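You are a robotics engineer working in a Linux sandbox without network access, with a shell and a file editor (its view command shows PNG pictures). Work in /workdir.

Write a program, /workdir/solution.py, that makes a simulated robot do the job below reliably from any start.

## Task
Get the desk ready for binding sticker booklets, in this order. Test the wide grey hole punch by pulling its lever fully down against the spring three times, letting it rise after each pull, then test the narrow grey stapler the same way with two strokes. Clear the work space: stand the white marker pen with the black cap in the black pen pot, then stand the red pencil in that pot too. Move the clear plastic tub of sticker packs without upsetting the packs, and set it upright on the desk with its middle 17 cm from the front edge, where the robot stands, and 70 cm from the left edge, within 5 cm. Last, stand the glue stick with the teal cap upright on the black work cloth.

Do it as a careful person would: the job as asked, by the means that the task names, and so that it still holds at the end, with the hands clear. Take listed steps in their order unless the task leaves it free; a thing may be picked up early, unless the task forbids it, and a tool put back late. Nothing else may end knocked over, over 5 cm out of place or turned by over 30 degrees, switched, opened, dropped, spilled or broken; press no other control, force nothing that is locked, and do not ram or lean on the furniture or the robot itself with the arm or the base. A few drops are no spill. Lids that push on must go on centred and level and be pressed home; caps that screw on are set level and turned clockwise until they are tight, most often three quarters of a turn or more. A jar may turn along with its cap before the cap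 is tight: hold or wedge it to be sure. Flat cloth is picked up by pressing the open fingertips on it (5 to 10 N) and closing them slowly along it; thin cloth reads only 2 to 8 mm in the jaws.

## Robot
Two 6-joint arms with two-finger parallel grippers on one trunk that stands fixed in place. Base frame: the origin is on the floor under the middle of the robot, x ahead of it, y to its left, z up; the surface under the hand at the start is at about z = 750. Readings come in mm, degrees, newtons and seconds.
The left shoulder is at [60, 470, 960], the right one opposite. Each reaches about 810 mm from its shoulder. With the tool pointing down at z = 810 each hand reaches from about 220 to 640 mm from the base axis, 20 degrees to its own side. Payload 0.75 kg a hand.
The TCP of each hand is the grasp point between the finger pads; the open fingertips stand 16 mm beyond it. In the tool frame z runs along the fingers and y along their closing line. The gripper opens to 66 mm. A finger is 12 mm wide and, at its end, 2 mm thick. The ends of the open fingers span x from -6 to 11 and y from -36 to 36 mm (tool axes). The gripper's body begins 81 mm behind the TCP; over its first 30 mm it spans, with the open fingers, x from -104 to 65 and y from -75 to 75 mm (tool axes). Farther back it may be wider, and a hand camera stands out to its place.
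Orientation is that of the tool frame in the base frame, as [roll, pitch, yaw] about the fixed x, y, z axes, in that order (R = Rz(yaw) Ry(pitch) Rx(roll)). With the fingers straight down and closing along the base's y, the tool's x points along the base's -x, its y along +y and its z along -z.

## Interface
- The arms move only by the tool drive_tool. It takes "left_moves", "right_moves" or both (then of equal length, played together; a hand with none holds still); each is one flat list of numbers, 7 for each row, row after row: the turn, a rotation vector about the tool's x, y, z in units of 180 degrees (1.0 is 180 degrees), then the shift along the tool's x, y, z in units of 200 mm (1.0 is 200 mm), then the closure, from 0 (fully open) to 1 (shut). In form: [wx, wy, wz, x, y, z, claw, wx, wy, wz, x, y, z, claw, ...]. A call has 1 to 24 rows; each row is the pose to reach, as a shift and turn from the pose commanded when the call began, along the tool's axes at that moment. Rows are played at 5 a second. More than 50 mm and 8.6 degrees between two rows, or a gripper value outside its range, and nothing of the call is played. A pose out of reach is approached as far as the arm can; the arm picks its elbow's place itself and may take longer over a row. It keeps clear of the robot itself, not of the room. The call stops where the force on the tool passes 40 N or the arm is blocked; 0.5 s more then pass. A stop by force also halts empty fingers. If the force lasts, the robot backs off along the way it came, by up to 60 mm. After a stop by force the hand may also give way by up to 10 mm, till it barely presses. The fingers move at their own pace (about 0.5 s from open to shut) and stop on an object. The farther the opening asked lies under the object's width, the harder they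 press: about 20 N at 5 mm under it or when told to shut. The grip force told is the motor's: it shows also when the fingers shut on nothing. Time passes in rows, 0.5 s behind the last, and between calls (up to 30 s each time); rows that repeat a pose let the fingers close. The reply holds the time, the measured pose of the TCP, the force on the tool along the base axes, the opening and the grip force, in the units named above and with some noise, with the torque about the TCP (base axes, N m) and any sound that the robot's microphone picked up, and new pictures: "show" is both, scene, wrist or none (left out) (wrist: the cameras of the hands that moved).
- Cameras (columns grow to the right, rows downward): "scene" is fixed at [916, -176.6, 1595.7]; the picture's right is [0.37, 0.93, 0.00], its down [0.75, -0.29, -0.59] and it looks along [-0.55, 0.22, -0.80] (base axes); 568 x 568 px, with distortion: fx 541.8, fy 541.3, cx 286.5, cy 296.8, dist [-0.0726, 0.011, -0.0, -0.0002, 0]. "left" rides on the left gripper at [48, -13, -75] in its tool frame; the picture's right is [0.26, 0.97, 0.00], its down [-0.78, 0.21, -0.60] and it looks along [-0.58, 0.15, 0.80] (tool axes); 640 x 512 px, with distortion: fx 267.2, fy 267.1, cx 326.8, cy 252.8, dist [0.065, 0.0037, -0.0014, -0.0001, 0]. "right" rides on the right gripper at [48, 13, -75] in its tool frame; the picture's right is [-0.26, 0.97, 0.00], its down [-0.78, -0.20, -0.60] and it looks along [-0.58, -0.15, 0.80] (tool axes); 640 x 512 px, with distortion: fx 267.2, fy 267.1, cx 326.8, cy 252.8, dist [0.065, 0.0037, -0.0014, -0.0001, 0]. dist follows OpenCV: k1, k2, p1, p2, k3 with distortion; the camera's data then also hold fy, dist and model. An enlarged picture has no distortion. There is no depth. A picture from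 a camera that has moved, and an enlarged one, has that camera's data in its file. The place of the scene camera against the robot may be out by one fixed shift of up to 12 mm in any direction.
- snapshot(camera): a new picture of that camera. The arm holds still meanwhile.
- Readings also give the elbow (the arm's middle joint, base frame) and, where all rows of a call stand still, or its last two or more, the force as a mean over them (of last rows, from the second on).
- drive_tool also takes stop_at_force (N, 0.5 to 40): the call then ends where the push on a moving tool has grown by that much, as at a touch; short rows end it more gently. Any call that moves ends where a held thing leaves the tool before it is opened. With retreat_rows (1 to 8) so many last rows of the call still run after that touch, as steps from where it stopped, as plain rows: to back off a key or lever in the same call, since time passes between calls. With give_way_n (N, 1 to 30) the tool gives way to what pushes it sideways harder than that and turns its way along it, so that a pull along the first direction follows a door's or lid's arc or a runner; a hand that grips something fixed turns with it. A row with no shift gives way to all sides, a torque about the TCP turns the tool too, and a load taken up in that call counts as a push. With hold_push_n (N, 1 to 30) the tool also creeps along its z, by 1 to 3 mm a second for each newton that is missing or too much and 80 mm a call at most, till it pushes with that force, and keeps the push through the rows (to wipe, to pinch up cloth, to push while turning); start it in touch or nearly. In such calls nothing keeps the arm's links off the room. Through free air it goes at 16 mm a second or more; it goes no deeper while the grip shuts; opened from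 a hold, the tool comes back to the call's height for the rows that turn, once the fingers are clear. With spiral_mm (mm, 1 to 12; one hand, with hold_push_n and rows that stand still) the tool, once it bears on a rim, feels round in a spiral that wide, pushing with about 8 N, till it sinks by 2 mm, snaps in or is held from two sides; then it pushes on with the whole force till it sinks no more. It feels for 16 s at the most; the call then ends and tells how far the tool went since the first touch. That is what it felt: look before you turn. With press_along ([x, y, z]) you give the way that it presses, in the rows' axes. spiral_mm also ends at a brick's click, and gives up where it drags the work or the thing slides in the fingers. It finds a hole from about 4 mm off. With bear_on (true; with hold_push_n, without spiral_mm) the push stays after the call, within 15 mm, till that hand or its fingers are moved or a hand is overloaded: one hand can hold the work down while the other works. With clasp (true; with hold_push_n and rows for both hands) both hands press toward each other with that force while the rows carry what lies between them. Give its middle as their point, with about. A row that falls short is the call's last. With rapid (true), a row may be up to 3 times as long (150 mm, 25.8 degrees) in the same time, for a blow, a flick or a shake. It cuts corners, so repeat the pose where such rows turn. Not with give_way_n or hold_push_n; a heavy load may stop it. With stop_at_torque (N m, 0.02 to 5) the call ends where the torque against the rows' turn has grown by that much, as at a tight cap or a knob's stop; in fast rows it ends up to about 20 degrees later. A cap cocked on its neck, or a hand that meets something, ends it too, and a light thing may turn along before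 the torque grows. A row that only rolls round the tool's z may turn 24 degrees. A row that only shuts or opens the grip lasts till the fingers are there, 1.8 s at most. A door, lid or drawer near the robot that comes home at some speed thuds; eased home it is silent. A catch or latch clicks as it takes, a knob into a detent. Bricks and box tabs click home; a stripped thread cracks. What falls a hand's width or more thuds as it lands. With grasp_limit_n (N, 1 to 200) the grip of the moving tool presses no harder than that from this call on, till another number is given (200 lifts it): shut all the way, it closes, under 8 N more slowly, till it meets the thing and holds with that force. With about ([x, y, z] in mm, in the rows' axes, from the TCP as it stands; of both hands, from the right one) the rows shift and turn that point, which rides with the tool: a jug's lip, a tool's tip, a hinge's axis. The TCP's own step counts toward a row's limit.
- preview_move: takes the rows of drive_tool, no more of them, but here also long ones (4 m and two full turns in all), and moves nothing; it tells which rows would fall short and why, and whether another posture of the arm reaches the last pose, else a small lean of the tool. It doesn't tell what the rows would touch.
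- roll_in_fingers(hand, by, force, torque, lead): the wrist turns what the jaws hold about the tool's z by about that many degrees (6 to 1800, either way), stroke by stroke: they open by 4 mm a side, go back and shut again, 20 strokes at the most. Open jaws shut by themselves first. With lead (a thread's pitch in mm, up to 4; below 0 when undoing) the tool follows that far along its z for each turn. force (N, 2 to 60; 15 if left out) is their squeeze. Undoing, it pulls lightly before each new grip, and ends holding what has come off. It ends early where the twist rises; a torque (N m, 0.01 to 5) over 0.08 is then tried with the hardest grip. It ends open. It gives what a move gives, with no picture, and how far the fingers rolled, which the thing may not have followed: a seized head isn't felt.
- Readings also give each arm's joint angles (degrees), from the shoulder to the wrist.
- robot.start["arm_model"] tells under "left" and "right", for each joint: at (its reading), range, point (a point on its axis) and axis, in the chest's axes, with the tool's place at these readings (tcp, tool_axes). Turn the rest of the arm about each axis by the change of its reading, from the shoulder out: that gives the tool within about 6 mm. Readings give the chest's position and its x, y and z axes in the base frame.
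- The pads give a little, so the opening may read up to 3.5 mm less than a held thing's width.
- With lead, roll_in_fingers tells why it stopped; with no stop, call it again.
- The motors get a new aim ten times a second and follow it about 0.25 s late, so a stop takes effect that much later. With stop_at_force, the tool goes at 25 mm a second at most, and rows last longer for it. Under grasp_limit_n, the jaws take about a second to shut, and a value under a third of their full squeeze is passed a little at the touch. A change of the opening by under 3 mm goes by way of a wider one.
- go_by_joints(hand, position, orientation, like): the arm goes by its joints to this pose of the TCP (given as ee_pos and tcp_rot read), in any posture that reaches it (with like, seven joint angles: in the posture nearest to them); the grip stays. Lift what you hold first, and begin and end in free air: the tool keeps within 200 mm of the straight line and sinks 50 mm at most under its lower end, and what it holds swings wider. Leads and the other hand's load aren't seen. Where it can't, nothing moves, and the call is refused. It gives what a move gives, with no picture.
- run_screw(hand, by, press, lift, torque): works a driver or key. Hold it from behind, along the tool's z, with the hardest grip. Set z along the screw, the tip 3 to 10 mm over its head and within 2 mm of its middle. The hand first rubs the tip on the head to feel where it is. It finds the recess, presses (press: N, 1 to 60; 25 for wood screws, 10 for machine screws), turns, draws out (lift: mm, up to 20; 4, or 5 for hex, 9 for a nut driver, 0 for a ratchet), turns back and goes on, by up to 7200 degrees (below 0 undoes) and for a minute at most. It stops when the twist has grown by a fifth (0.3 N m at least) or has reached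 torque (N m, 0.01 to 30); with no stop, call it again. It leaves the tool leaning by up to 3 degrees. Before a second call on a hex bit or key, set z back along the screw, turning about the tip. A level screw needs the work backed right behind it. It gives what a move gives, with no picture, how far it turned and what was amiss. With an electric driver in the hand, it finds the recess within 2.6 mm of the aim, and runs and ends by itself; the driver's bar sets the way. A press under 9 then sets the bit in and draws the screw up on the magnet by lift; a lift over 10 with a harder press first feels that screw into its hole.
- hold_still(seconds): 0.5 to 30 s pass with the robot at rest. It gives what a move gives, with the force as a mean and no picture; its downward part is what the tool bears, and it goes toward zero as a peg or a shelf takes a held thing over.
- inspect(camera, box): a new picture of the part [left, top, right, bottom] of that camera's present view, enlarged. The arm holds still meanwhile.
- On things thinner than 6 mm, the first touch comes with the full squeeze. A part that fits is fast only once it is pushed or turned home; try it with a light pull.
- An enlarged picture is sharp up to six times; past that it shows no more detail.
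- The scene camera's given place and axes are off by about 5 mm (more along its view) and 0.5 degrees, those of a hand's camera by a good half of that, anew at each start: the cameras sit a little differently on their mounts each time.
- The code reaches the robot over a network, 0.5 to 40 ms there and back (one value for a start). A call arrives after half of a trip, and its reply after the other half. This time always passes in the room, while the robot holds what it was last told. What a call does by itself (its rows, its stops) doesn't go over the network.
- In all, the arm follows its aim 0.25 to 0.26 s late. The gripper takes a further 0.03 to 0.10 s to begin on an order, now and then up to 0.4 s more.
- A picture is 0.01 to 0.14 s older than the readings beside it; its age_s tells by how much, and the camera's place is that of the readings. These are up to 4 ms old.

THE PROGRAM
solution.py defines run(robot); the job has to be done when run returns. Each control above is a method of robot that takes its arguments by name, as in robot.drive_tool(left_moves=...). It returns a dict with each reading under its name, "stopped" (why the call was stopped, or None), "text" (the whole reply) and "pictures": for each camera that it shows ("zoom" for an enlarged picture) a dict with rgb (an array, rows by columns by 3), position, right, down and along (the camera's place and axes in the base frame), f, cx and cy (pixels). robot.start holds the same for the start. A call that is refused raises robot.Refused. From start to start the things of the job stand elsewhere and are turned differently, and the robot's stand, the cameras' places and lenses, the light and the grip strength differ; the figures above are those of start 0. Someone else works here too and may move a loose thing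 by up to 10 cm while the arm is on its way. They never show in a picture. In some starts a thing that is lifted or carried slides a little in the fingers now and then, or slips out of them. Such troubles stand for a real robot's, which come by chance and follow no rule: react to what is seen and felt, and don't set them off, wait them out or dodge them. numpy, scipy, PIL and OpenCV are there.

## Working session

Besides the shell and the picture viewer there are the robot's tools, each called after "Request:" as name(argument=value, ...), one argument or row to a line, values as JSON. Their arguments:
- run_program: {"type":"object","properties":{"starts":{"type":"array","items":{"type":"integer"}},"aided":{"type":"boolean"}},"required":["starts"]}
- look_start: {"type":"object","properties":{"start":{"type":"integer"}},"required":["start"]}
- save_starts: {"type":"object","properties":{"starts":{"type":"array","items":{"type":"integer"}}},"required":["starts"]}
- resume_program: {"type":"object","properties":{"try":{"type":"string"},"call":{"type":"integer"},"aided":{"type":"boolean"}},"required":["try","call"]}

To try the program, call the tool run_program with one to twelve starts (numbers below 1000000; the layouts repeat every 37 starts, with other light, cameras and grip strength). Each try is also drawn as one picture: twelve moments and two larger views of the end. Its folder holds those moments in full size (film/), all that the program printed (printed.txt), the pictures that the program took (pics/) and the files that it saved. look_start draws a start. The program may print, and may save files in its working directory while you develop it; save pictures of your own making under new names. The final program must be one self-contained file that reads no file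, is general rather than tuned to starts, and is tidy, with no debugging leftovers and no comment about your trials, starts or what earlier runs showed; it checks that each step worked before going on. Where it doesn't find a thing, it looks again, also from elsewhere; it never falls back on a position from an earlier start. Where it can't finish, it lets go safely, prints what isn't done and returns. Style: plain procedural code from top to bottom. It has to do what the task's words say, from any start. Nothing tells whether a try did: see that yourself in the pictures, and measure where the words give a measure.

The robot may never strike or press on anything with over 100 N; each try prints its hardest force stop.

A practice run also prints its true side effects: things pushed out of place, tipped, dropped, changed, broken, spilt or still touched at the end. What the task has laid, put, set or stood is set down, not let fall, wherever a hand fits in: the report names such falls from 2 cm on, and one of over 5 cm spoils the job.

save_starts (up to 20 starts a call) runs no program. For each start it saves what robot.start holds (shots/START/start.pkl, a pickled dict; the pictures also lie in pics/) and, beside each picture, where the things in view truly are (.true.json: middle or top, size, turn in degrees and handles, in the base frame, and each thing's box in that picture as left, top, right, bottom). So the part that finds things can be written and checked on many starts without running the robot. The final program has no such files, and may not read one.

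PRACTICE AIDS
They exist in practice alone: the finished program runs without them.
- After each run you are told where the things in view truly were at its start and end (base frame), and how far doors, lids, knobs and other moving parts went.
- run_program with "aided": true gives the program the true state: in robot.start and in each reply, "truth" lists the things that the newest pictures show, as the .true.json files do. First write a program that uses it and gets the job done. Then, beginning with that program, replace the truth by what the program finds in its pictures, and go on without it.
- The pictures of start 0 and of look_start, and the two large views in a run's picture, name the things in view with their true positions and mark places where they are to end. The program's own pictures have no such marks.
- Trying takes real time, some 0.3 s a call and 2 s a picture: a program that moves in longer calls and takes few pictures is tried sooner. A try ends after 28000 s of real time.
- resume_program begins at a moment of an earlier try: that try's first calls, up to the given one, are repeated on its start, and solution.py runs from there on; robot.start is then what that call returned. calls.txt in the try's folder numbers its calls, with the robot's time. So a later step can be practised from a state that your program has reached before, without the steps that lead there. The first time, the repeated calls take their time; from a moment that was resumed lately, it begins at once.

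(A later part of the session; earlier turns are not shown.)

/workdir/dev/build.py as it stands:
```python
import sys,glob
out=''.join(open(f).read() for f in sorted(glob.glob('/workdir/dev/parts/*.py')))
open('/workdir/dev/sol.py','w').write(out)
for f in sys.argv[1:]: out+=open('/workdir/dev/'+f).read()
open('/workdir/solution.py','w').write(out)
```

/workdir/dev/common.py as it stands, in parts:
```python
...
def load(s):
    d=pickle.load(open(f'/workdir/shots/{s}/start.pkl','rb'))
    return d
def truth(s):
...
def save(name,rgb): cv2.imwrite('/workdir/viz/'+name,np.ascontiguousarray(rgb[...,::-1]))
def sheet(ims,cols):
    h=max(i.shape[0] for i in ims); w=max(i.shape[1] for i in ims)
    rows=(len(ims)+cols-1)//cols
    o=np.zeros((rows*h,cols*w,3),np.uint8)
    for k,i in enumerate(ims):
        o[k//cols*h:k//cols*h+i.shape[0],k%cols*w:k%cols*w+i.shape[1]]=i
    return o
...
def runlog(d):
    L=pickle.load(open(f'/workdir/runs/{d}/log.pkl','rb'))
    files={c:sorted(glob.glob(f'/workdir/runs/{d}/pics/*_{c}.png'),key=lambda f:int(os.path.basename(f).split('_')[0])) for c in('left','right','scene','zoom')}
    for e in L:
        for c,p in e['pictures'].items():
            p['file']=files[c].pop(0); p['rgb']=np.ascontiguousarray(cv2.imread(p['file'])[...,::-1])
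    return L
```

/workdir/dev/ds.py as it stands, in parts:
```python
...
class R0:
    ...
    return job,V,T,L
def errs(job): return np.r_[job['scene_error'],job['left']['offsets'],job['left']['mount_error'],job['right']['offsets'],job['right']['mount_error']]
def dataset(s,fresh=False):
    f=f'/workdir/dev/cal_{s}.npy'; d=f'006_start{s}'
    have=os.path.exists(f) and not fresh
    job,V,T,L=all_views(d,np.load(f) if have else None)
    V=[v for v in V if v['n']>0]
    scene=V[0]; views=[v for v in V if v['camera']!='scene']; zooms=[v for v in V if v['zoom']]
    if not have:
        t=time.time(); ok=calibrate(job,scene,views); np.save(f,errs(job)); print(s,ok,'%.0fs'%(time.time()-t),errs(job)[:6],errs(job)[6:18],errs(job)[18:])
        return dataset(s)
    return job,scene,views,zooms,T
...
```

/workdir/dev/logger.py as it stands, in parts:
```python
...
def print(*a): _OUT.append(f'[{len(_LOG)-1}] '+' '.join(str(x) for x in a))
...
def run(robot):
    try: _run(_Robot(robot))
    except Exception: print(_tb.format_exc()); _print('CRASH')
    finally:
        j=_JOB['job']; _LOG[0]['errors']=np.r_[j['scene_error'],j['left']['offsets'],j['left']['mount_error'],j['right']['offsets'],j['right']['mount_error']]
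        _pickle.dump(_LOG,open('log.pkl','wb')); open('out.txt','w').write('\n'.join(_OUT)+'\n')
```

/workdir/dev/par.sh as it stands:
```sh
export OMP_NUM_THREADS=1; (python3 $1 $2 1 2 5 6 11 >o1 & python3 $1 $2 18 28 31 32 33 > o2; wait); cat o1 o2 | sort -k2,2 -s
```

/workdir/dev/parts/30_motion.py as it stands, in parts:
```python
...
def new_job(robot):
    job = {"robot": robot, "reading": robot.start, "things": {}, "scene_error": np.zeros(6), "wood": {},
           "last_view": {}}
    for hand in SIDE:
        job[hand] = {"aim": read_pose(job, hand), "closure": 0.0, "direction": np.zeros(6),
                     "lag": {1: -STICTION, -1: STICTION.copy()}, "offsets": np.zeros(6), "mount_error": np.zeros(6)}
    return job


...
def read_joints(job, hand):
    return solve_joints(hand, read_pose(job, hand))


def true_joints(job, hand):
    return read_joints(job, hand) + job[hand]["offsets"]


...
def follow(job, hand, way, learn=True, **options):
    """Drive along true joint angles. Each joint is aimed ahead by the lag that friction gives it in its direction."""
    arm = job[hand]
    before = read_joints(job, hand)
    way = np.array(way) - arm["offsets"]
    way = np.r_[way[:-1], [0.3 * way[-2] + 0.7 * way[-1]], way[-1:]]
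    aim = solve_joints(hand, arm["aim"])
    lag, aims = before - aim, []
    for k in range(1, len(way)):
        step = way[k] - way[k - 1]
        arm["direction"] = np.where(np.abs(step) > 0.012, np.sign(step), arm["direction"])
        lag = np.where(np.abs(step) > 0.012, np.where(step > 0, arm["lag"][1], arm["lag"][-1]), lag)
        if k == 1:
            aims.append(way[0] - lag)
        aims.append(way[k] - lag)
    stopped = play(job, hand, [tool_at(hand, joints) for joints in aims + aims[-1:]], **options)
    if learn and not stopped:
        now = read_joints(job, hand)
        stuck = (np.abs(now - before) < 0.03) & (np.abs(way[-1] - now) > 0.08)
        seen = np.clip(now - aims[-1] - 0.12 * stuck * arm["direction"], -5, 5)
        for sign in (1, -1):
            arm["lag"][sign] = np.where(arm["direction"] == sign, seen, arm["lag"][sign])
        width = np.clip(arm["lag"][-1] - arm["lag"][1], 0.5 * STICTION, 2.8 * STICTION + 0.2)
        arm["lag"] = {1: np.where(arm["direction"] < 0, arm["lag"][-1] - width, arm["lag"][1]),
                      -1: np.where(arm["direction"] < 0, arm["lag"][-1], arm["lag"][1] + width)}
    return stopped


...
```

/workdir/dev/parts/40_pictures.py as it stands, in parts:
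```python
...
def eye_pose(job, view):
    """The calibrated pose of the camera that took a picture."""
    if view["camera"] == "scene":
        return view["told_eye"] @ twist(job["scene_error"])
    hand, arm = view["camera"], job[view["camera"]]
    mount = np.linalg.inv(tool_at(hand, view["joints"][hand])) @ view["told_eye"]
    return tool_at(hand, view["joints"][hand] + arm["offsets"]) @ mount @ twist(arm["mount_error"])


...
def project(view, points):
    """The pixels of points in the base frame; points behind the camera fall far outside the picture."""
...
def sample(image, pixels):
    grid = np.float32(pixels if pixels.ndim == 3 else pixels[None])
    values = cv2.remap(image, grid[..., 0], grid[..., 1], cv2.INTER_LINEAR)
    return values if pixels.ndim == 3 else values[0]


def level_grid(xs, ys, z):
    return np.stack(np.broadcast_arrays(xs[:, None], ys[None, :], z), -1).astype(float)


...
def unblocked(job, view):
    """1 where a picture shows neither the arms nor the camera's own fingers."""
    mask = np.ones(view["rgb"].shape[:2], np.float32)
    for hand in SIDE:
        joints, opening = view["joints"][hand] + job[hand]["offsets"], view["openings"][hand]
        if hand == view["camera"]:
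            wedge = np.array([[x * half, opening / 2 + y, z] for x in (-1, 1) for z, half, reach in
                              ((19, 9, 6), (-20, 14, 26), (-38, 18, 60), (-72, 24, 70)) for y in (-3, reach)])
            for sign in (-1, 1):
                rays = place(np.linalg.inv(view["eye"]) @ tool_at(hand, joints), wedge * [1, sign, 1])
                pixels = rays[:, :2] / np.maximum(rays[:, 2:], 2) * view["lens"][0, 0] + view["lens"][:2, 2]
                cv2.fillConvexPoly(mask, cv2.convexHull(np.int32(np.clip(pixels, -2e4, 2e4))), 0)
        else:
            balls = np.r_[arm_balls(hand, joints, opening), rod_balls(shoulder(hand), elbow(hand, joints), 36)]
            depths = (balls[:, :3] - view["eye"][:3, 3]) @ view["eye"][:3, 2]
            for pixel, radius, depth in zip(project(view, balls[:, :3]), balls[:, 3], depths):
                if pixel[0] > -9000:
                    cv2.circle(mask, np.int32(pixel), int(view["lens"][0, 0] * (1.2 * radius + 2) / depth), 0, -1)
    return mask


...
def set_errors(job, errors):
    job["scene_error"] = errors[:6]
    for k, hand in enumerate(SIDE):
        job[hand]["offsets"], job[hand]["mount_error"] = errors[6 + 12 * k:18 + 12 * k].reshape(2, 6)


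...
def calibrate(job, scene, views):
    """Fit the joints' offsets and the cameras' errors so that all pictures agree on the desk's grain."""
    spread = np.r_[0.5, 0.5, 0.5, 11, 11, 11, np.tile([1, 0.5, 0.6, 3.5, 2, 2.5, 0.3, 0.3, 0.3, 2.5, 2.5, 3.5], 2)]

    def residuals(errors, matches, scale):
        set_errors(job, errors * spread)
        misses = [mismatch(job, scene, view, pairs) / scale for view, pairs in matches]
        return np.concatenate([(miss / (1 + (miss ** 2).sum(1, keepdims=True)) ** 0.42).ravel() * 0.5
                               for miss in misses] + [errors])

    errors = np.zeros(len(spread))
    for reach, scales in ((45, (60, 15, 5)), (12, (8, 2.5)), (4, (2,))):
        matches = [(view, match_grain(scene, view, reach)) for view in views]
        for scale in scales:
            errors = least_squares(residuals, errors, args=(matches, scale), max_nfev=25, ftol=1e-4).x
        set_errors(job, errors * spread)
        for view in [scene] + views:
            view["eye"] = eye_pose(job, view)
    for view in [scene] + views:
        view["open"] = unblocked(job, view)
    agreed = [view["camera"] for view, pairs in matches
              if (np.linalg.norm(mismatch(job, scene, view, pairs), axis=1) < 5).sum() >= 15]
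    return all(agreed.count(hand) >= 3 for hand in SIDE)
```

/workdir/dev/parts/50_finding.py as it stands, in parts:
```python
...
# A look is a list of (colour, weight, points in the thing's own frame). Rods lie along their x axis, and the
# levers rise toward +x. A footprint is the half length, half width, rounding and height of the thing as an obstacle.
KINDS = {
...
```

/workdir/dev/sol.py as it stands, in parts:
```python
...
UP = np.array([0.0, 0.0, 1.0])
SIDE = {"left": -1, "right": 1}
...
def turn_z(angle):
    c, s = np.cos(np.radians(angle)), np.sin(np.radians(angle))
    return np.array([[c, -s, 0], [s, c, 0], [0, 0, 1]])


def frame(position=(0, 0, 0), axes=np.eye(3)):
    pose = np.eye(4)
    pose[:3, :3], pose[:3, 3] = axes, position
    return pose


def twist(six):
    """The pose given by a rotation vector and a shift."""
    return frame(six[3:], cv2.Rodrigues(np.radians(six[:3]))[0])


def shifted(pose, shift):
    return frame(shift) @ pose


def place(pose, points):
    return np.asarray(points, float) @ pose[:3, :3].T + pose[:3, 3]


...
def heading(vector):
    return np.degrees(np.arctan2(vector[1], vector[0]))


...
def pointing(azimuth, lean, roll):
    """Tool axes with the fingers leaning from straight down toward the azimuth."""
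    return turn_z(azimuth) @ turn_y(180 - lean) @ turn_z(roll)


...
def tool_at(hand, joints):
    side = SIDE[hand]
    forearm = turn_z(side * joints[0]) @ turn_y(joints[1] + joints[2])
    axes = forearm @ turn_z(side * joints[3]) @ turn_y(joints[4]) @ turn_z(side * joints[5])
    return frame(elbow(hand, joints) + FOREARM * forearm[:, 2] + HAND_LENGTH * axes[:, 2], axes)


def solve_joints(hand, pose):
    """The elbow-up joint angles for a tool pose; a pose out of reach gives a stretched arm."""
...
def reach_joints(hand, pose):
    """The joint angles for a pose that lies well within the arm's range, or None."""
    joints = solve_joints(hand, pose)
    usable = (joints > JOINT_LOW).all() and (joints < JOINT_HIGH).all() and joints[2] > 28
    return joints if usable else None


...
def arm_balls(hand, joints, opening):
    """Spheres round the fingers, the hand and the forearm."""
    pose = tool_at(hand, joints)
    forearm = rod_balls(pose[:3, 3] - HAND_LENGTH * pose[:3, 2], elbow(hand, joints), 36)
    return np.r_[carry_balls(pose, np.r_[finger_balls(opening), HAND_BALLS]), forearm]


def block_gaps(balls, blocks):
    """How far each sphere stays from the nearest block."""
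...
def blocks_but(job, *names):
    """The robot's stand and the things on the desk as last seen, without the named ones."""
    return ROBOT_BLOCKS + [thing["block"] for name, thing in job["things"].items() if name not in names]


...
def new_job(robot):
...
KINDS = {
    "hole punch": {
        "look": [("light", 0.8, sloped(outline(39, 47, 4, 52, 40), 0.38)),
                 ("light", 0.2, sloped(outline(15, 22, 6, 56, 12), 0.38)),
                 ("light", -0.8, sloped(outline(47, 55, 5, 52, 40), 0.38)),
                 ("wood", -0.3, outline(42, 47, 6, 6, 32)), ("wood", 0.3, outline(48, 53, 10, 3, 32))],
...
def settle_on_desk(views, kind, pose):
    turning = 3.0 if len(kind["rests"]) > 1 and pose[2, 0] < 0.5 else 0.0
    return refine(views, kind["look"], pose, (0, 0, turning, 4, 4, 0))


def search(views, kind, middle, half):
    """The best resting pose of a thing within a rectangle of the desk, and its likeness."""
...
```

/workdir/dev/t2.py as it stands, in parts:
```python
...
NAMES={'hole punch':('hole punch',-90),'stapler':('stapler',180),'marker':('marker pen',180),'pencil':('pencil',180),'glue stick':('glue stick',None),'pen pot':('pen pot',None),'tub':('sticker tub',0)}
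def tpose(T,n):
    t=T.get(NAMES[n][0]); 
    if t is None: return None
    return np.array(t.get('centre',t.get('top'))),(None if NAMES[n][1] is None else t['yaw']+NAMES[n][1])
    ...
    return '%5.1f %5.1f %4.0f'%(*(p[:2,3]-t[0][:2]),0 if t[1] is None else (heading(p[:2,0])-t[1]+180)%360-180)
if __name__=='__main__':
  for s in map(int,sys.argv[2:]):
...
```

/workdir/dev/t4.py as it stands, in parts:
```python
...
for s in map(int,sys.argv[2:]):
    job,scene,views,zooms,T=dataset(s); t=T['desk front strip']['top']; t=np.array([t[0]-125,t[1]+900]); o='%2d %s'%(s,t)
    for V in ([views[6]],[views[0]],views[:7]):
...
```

View /workdir/viz/a.png

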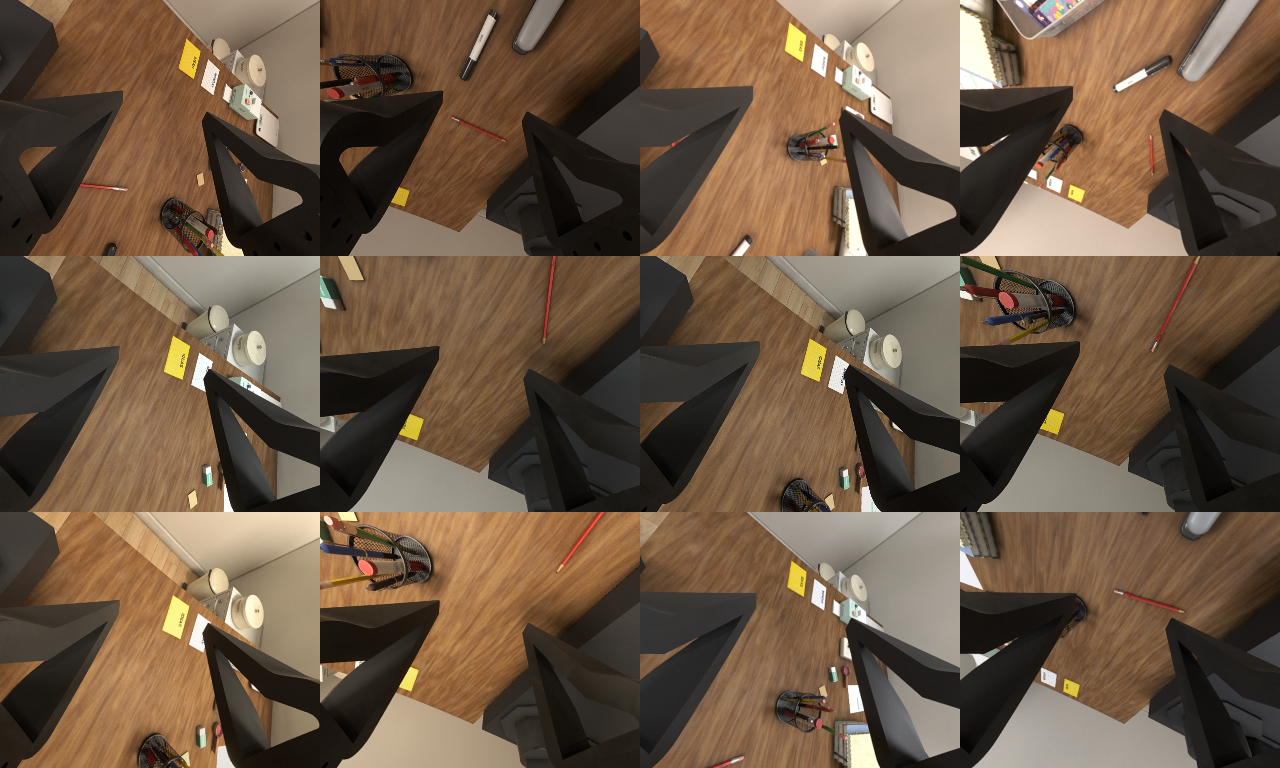

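```bash
cd /workdir/dev; python3 - <<'E'
s=open('parts/30_motion.py').read()
s=s.replace('''"offsets": np.zeros(6), "mount_error": np.zeros(6)}''','''"offsets": np.zeros(6), "mount_error": np.zeros(6),
                     "base_error": np.zeros(3)}''')
s=s.replace('''def true_joints(job, hand):
    return read_joints(job, hand) + job[hand]["offsets"]
''','''def as_true(job, hand, joints):
    """The joint angles of a faultless arm that would stand where this arm does when it reads these."""
    return solve_joints(hand, shifted(tool_at(hand, joints + job[hand]["offsets"]), job[hand]["base_error"]))


def as_read(job, hand, joints):
    return solve_joints(hand, shifted(tool_at(hand, joints), -job[hand]["base_error"])) - job[hand]["offsets"]


def true_joints(job, hand):
    return as_true(job, hand, read_joints(job, hand))
''')
s=s.replace('''    way = np.array(way) - arm["offsets"]
''','''    way = np.array([as_read(job, hand, joints) for joints in way])
''')
open('parts/30_motion.py','w').write(s)
s=open('parts/40_pictures.py').read()
s=s.replace('''    return tool_at(hand, view["joints"][hand] + arm["offsets"]) @ mount @ twist(arm["mount_error"])''','''    tool = shifted(tool_at(hand, view["joints"][hand] + arm["offsets"]), arm["base_error"])
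    return tool @ mount @ twist(arm["mount_error"])''')
s=s.replace('''view["joints"][hand] + job[hand]["offsets"], view["openings"][hand]''','''as_true(job, hand, view["joints"][hand]), view["openings"][hand]''')
s=s.replace('''    for k, hand in enumerate(SIDE):
        job[hand]["offsets"], job[hand]["mount_error"] = errors[6 + 12 * k:18 + 12 * k].reshape(2, 6)
''','''    for hand, own in zip(SIDE, np.split(errors[6:], 2)):
        job[hand]["offsets"], job[hand]["mount_error"], job[hand]["base_error"] = np.split(own, [6, 12])
''')
s=s.replace('''np.tile([1, 0.5, 0.6, 3.5, 2, 2.5, 0.3, 0.3, 0.3, 2.5, 2.5, 3.5], 2)]''','''np.tile([1, 0.5, 0.6, 3.5, 2, 2.5, 0.3, 0.3, 0.3, 2.5, 2.5, 3.5, 4, 4, 3], 2)]''')
s=s.replace("spread = np.r_[0.5, 0.5, 0.5, 11, 11, 11, np.tile(","spread = np.r_[0.5, 0.5, 0.5, 11, 11, 11,\n                   np.tile(")
open('parts/40_pictures.py','w').write(s)
s=open('logger.py').read()
s=s.replace("np.r_[j['scene_error'],j['left']['offsets'],j['left']['mount_error'],j['right']['offsets'],j['right']['mount_error']]","np.concatenate([j['scene_error']]+[j[h][k] for h in SIDE for k in('offsets','mount_error','base_error')])")
open('logger.py','w').write(s)
s=open('ds.py').read()
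s=s.replace("np.r_[job['scene_error'],job['left']['offsets'],job['left']['mount_error'],job['right']['offsets'],job['right']['mount_error']]","np.concatenate([job['scene_error']]+[job[h][k] for h in SIDE for k in('offsets','mount_error','base_error')])")
s=s.replace("np.load(f) if have else None","np.load(f) if have else np.zeros(36)").replace("[6:18]","[6:21]").replace("[18:]","[21:]")
open('ds.py','w').write(s)
E
python3 build.py x2.py logger.py; export OMP_NUM_THREADS=1; (python3 ds.py 1 2 5 6 11 & python3 ds.py 18 28 31 32 33; wait) | cut -c1-220 | head -3
cat > t5.py <<'E'
from t2 import *
ims=[]
for s in (1,5,18,32,33):
    job,scene,views,zooms,T=dataset(s)
    p=max(search([scene],KINDS['pen pot'],(560,300),(150,250)),key=lambda x:x[1])[0]; V=[zooms[0]]+views; p=settle_on_desk(V,KINDS['pen pot'],p)[0]; c=p[:3,3]
    a=np.arange(-55,55,.5); row=[]
    for W in (V,[zooms[0],views[5],views[11]]):
      for z in (865,882,902):
        P=level_grid(c[0]+a,c[1]+a,z); m=np.array([sample(v['colours']['wood']*v['open'],project(v,P)) for v in W]); m=np.sort(m,0)
        im=np.uint8(255*np.repeat((1-m[-1] if len(W)<5 else 1-(m[-1]+m[-2])/2)[...,None],3,-1)); cv2.circle(im,(110,110),80,(255,0,0)); row.append(im)
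    v=views[1] if s!=6 else views[2]; row.append(sample(v['rgb'],project(v,level_grid(c[0]+a,c[1]+a,889)))); ims+=row
save('a.png',sheet(ims,7))
E
python3 t5.py
```

```text
1 True 19s [-0.   0.9  0.3 -0.6  2.2  3.7] [-0.7 -0.4  0.1  3.1 -1.5  1.2  0.1 -0.  -0.   0.1 -1.4 -4.7 -2.8  1.4 -0.1] [ 0.  -0.   0.5 -0.7  0.2 -3.2  0.2 -0.1 -0.1  0.5  0.4  4.7  3.  -1.4  0.7]
2 True 17s [ 0.1  0.3 -0.3 11.5 11.1 -0.5] [ 1.1  0.4 -0.1 -4.4 -0.8 -1.1  0.3  0.  -0.   3.7  0.   1.7  0.5 -2.2  2. ] [ 0.9  0.3 -0.6 -1.9 -1.7  1.4 -0.1 -0.2 -0.1 -0.9 -0.6 -0.8 -2.   1.  -1.1]
5 True 19s [ 0.1 -0.2 -0.1 -7.9  4.4  0.7] [-0.6  0.1 -0.3  2.3  0.8 -1.7  0.  -0.1 -0.1  2.7  1.5 -1.7  0.8 -1.1 -1.8] [ 0.9 -0.5  0.2 -2.7 -0.4 -0.6  0.2  0.1  0.1 -1.2  4.2  2.8 -1.8  1.5 -3.6]
```

View /workdir/viz/a.png

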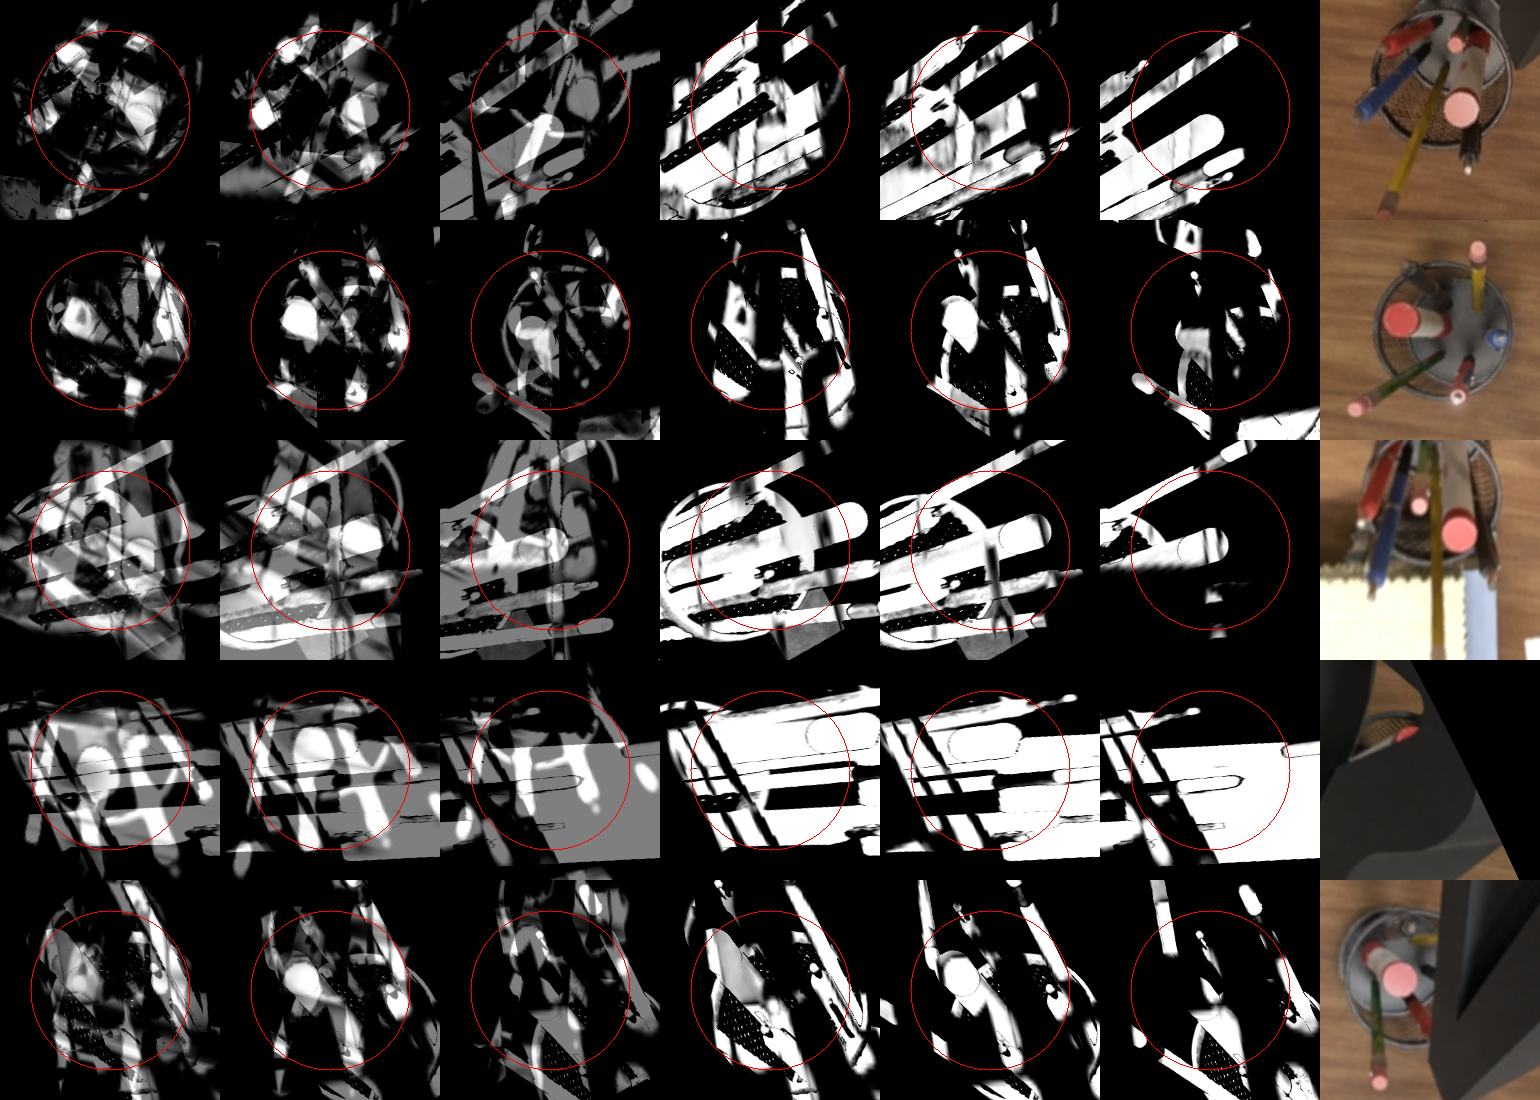

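```bash
cd /workdir/dev
cat > t6.py <<'E'
from t2 import *
def layout(s):
    T={}
    for t in truth(s):
        if t.get('tilt',0)<20 and not(t['name']=='pen pot' and 'centre' in t): T.setdefault(t['name'],t)
    if 'pen pot' not in T: T['pen pot']={'top':{28:(546,254,754),33:(543,388,754),15:(580,350,754)}[s]}
    job=new_job(R0(load(s)))
    for n in NAMES:
        c,y=tpose(T,n); k=KINDS[n]; p=shifted(frame(k['rests'][0][:3,3],turn_z(y or 0)@k['rests'][0][:3,:3]),[c[0],c[1],0]); put(job,n,p)
    d=T['desk front strip']['top']; job['goal']=np.array([d[0]-125+170,d[1]+200])
    return job
def put(job,n,p):
    f=KINDS[n]['footprint'] if p[2,0]<.5 else (0,0,13,97)
    job['things'][n]={'pose':p,'block':(*p[:2,3],heading(p[:2,0]),*f[:3],750+f[3])}
def options(job,name,hand='left'):
    k=KINDS[name]; rod=job['things'][name]['pose']; pot=job['things']['pen pot']['pose'][:3,3]; out=[]
    for end in(1,-1):
        inset=14 if name=='marker' else (18 if end==1 else 26)
        for lean,roll in((50,0),(45,0),(40,0),(35,0),(30,0),(20,0),(35,180),(30,180),(20,180)):
            R=pointing(heading(-end*rod[:2,0]),lean,roll); g=place(rod,[end*(k['length']/2-inset),0,0]); g[2]=751
            pose=frame(g-R@[6 if roll==0 else -6,0,16],R); q=reach_joints(hand,pose)
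            if q is None or reach_joints(hand,shifted(pose,45*UP)) is None: continue
            b=arm_balls(hand,q,2*k['radius']+16); gap=min(block_gaps(b,blocks_but(job,name)).min(),(b[14:,2]-b[14:,3]).min()-750)
            n=0
            for az in range(-180,180,10):
                R2=pointing(az,90-lean,180-roll); p2=frame(pot+[0,0,k['length']],R2)
                if all(reach_joints(hand,shifted(p2,h*UP)) is not None for h in(0,90,180)): n+=1
            out.append((end,lean,roll,round(gap),n))
    return out
if __name__=='__main__':
  for s in range(37):
    job=layout(s)
    for n in('marker','pencil'):
        o=[x for x in options(job,n) if x[3]>3 and x[4]>0]; best={}
        for x in o: best.setdefault((x[0],x[2]),x)
        print('%2d %s'%(s,n[0]),' '.join('e%+d %d/%d g%d n%d;'%x for x in best.values()),end=' ' if n=='marker' else '\n')
E
python3 t6.py
```

```text
 0 m e+1 20/0 g4 n19;  0 p e+1 30/0 g31 n18; e+1 35/180 g21 n19; e-1 45/0 g11 n18; e-1 35/180 g8 n19;
 1 m e+1 30/0 g5 n15; e+1 30/180 g5 n15; e-1 50/0 g15 n14; e-1 35/180 g24 n14;  1 p e+1 30/0 g11 n14; e+1 20/180 g5 n14; e-1 30/0 g10 n14;
 2 m e+1 50/0 g20 n20; e+1 35/180 g32 n20;  2 p e-1 50/0 g20 n18; e-1 35/180 g32 n19;
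 3 m e+1 50/0 g20 n14; e+1 35/180 g19 n16;  3 p e+1 40/0 g35 n14; e+1 35/180 g32 n14; e-1 20/0 g11 n16; e-1 20/180 g4 n16;
 4 m e+1 50/0 g20 n18; e+1 35/180 g27 n17; e-1 35/0 g30 n17; e-1 20/180 g13 n18;  4 p e+1 20/180 g4 n18;
 5 m e+1 20/0 g20 n20; e+1 20/180 g7 n18; e-1 20/0 g11 n20; e-1 20/180 g4 n18;  5 p 
 6 m e-1 50/0 g20 n6;  6 p e+1 20/180 g17 n10; e-1 20/0 g38 n10;
 7 m e+1 50/0 g11 n18; e+1 35/180 g23 n18;  7 p e+1 50/0 g4 n16; e+1 35/180 g14 n18; e-1 30/0 g7 n18;
 8 m e+1 30/0 g14 n21; e+1 30/180 g14 n21; e-1 30/0 g12 n21; e-1 20/180 g9 n19;  8 p e-1 35/180 g30 n19;
 9 m e-1 40/0 g7 n16; e-1 35/180 g14 n17;  9 p e+1 50/0 g16 n14; e+1 35/180 g11 n16; e-1 50/0 g17 n14; e-1 35/180 g31 n16;
10 m e+1 50/0 g20 n12; e+1 35/180 g32 n12; 10 p e+1 50/0 g20 n10; e+1 35/180 g30 n12;
11 m  11 p e+1 50/0 g20 n14; e+1 35/180 g32 n14; e-1 35/0 g33 n14; e-1 20/180 g19 n16;Traceback (most recent call last):
  File "/workdir/dev/t6.py", line 32, in <module>
    job=layout(s)
  File "/workdir/dev/t6.py", line 9, in layout
    c,y=tpose(T,n); k=KINDS[n]; p=shifted(frame(k['rests'][0][:3,3],turn_z(y or 0)@k['rests'][0][:3,:3]),[c[0],c[1],0]); put(job,n,p)
    ^^^
TypeError: cannot unpack non-iterable NoneType object
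```

```bash
cd /workdir/dev; cat > t7.py <<'E'
from ds import *
L=runlog('005_start0')
def jac(h,q):
    p=tool_at(h,q); J=[]
    for d in np.eye(6):
        p2=tool_at(h,q+d*.01); J.append(np.r_[(p2[:3,3]-p[:3,3])/1000,Rotation.from_matrix(p2[:3,:3]@p[:3,:3].T).as_rotvec()]/np.radians(.01))
    return np.array(J)
for h in SIDE:
    A=[];B=[]
    for k,e in enumerate(L[:-1]):
        if e['call']=='drive_tool' and h+'_moves' in e['kw'] and 30<k:
            job={'reading':e}; q=read_joints(job,h); aim=solve_joints(h,L[k+1]['aim'][h])
            A.append(q-aim); B.append(jac(h,q)@np.r_[e[h+'_ft_force'],e[h+'_wrist_torque']])
    A,B=np.array(A),np.array(B)
    print(h)
    for j in range(6):
        c=np.polyfit(B[:,j],A[:,j],1); print(j+1,'deg/Nm %.3f'%c[0],'off %.2f'%c[1],'rms %.2f'%np.std(A[:,j]-np.polyval(c,B[:,j])),'range %.1f'%np.ptp(B[:,j]))
E
python3 t7.py
```

```text
left
1 deg/Nm 0.222 off -0.06 rms 0.11 range 1.1
2 deg/Nm 0.278 off 0.54 rms 0.53 range 16.6
3 deg/Nm 0.089 off -0.11 rms 0.25 range 8.5
4 deg/Nm 0.263 off -0.14 rms 0.12 range 0.6
5 deg/Nm 0.162 off 0.45 rms 0.38 range 5.4
6 deg/Nm 2.688 off 0.03 rms 0.12 range 0.2
right
1 deg/Nm 0.182 off 0.02 rms 0.15 range 1.4
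2 deg/Nm 0.238 off 0.12 rms 0.52 range 18.6
3 deg/Nm 0.105 off -0.24 rms 0.28 range 10.9
4 deg/Nm 0.684 off 0.00 rms 0.24 range 0.5
5 deg/Nm 0.203 off 0.51 rms 0.55 range 7.4
6 deg/Nm 1.319 off -0.10 rms 0.20 range 0.2
```

```bash
cd /workdir/dev; cat >> t7.py <<'E'
np.set_printoptions(precision=2)
for k in (32,37,38,39,40,41,44,45,46,47,50,51,52,53,60,65,66,67,68,69,72,73,74,75,78):
    e=L[k]; h='right' if k<55 else 'left'; job={'reading':e}; q=read_joints(job,h); aim=solve_joints(h,L[k+1]['aim'][h])
    print(k,(q-aim)[[1,2,4]],(jac(h,q)@np.r_[e[h+'_ft_force'],e[h+'_wrist_torque']])[[1,2,4]],e[h+'_ft_force'],e[h+'_wrist_torque'],(L[k+1]['aim'][h][:3,3]-e[h+'_ee_pos']))
E
python3 t7.py | tail -25
```

```text
32 [-0.66  0.19  0.09] [1.2  5.54 3.34] [-8.8, -16.4, 0.6] [0.3, -0.2, 0.05] [ 0.24  0.11 -4.71]
37 [1.29 0.34 0.39] [3.3  1.74 0.25] [0.1, 1.2, -6.2] [-0.34, 0.21, -0.03] [ 2.32  5.51 12.89]
38 [ 0.76 -0.14  0.76] [2.51 2.06 0.78] [-1.2, -1.3, -3.9] [-0.34, 0.18, 0.01] [1.02 3.31 6.09]
39 [ 0.21 -0.42  0.58] [-0.63 -1.54 -0.64] [2.0, 4.5, 0.8] [-0.3, 0.19, -0.03] [-0.48  0.21 -0.11]
40 [-0.36 -0.65  0.52] [-2.16 -2.36 -0.66] [2.8, 3.8, 3.9] [-0.26, 0.24, -0.04] [-1.58 -2.39 -6.11]
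41 [-0.62 -0.65  0.42] [-3.47 -3.   -0.61] [2.2, 3.8, 6.7] [-0.31, 0.28, -0.06] [-1.98 -3.29 -8.41]
44 [-1.01 -0.79  0.59] [-4.16 -3.   -0.33] [1.6, 2.6, 8.5] [-0.4, 0.25, 0.01] [ -2.78  -4.29 -12.41]
45 [-1.16 -0.88  0.69] [-5.47 -3.44 -0.14] [0.7, 2.0, 11.5] [-0.44, 0.34, 0.06] [ -2.38  -5.29 -14.11]
46 [-1.46 -0.8   0.69] [-6.5  -3.8  -0.02] [-0.7, 2.0, 13.8] [-0.51, 0.32, 0.06] [ -1.78  -6.09 -16.31]
47 [-1.64 -0.7   0.68] [-7.79 -5.23 -0.56] [1.1, 4.1, 15.7] [-0.52, 0.39, 0.09] [ -0.78  -6.69 -17.31]
50 [-1.82 -0.92  1.37] [-8.17 -3.84  0.63] [-1.7, -0.6, 18.3] [-0.67, 0.44, 0.05] [  0.02  -6.79 -19.71]
51 [-2.44 -0.97  1.9 ] [-10.59  -2.35   2.66] [-7.4, -8.8, 26.5] [-0.83, 0.71, 0.01] [ -0.08  -7.09 -25.11]
52 [-3.13 -0.99  2.39] [-14.39  -3.37   3.39] [-8.0, -12.6, 35.6] [-1.0, 0.93, 0.04] [ -0.38  -7.49 -31.01]
53 [1.45 0.17 0.12] [4.17 2.7  0.03] [-0.6, -1.3, -9.0] [0.35, -0.11, 0.0] [ 2.26  2.36 13.28]
60 [1.69 0.23 0.03] [ 3.24  1.56 -0.42] [0.8, -0.2, -8.3] [-0.12, -0.27, -0.1] [ 2.25 -4.39 13.84]
65 [ 1.63 -0.43  0.18] [ 0.61 -4.61 -2.99] [12.6, -11.7, -5.8] [0.36, 0.26, -0.02] [-0.81 -2.96 10.46]
66 [ 0.94 -0.25  0.26] [-0.32 -4.02 -2.27] [9.8, -9.1, -2.6] [0.31, 0.24, -0.02] [-0.61 -2.66  6.06]
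67 [ 0.25 -0.44  0.43] [-1.36 -2.85 -1.1 ] [5.6, -5.1, 1.7] [0.32, 0.27, -0.04] [-2.01 -0.86  0.06]
68 [-0.44 -0.28  0.33] [-2.59 -2.22 -0.2 ] [3.3, -1.3, 6.0] [0.36, 0.32, 0.0] [-2.71 -0.16 -4.54]
69 [-0.84 -0.26  0.35] [-3.18 -1.58  0.4 ] [1.4, 1.5, 8.3] [0.3, 0.31, -0.02] [-3.31  0.44 -7.44]
72 [-0.92 -0.33  0.51] [-3.69 -1.55  0.62] [0.3, 1.6, 9.9] [0.34, 0.37, -0.01] [-3.71  0.44 -8.34]
73 [-1.18 -0.29  0.65] [-5.57 -2.28  0.83] [-0.8, 1.7, 14.7] [0.39, 0.44, -0.04] [ -3.91   0.24 -10.14]
74 [-1.87 -0.45  1.36] [-9.47 -2.22  2.38] [-4.8, 7.5, 26.6] [0.49, 0.72, -0.04] [ -4.41   0.64 -15.94]
75 [-2.68 -0.36  1.66] [-13.29  -4.84   2.01] [-4.5, 5.3, 34.9] [0.56, 0.81, -0.09] [ -5.01   1.14 -21.74]
78 [ 1.38  0.63 -0.51] [ 3.34  1.41 -0.7 ] [1.9, -0.3, -9.0] [-0.36, -0.2, 0.03] [ 2.63 -3.22 13.3 ]
```

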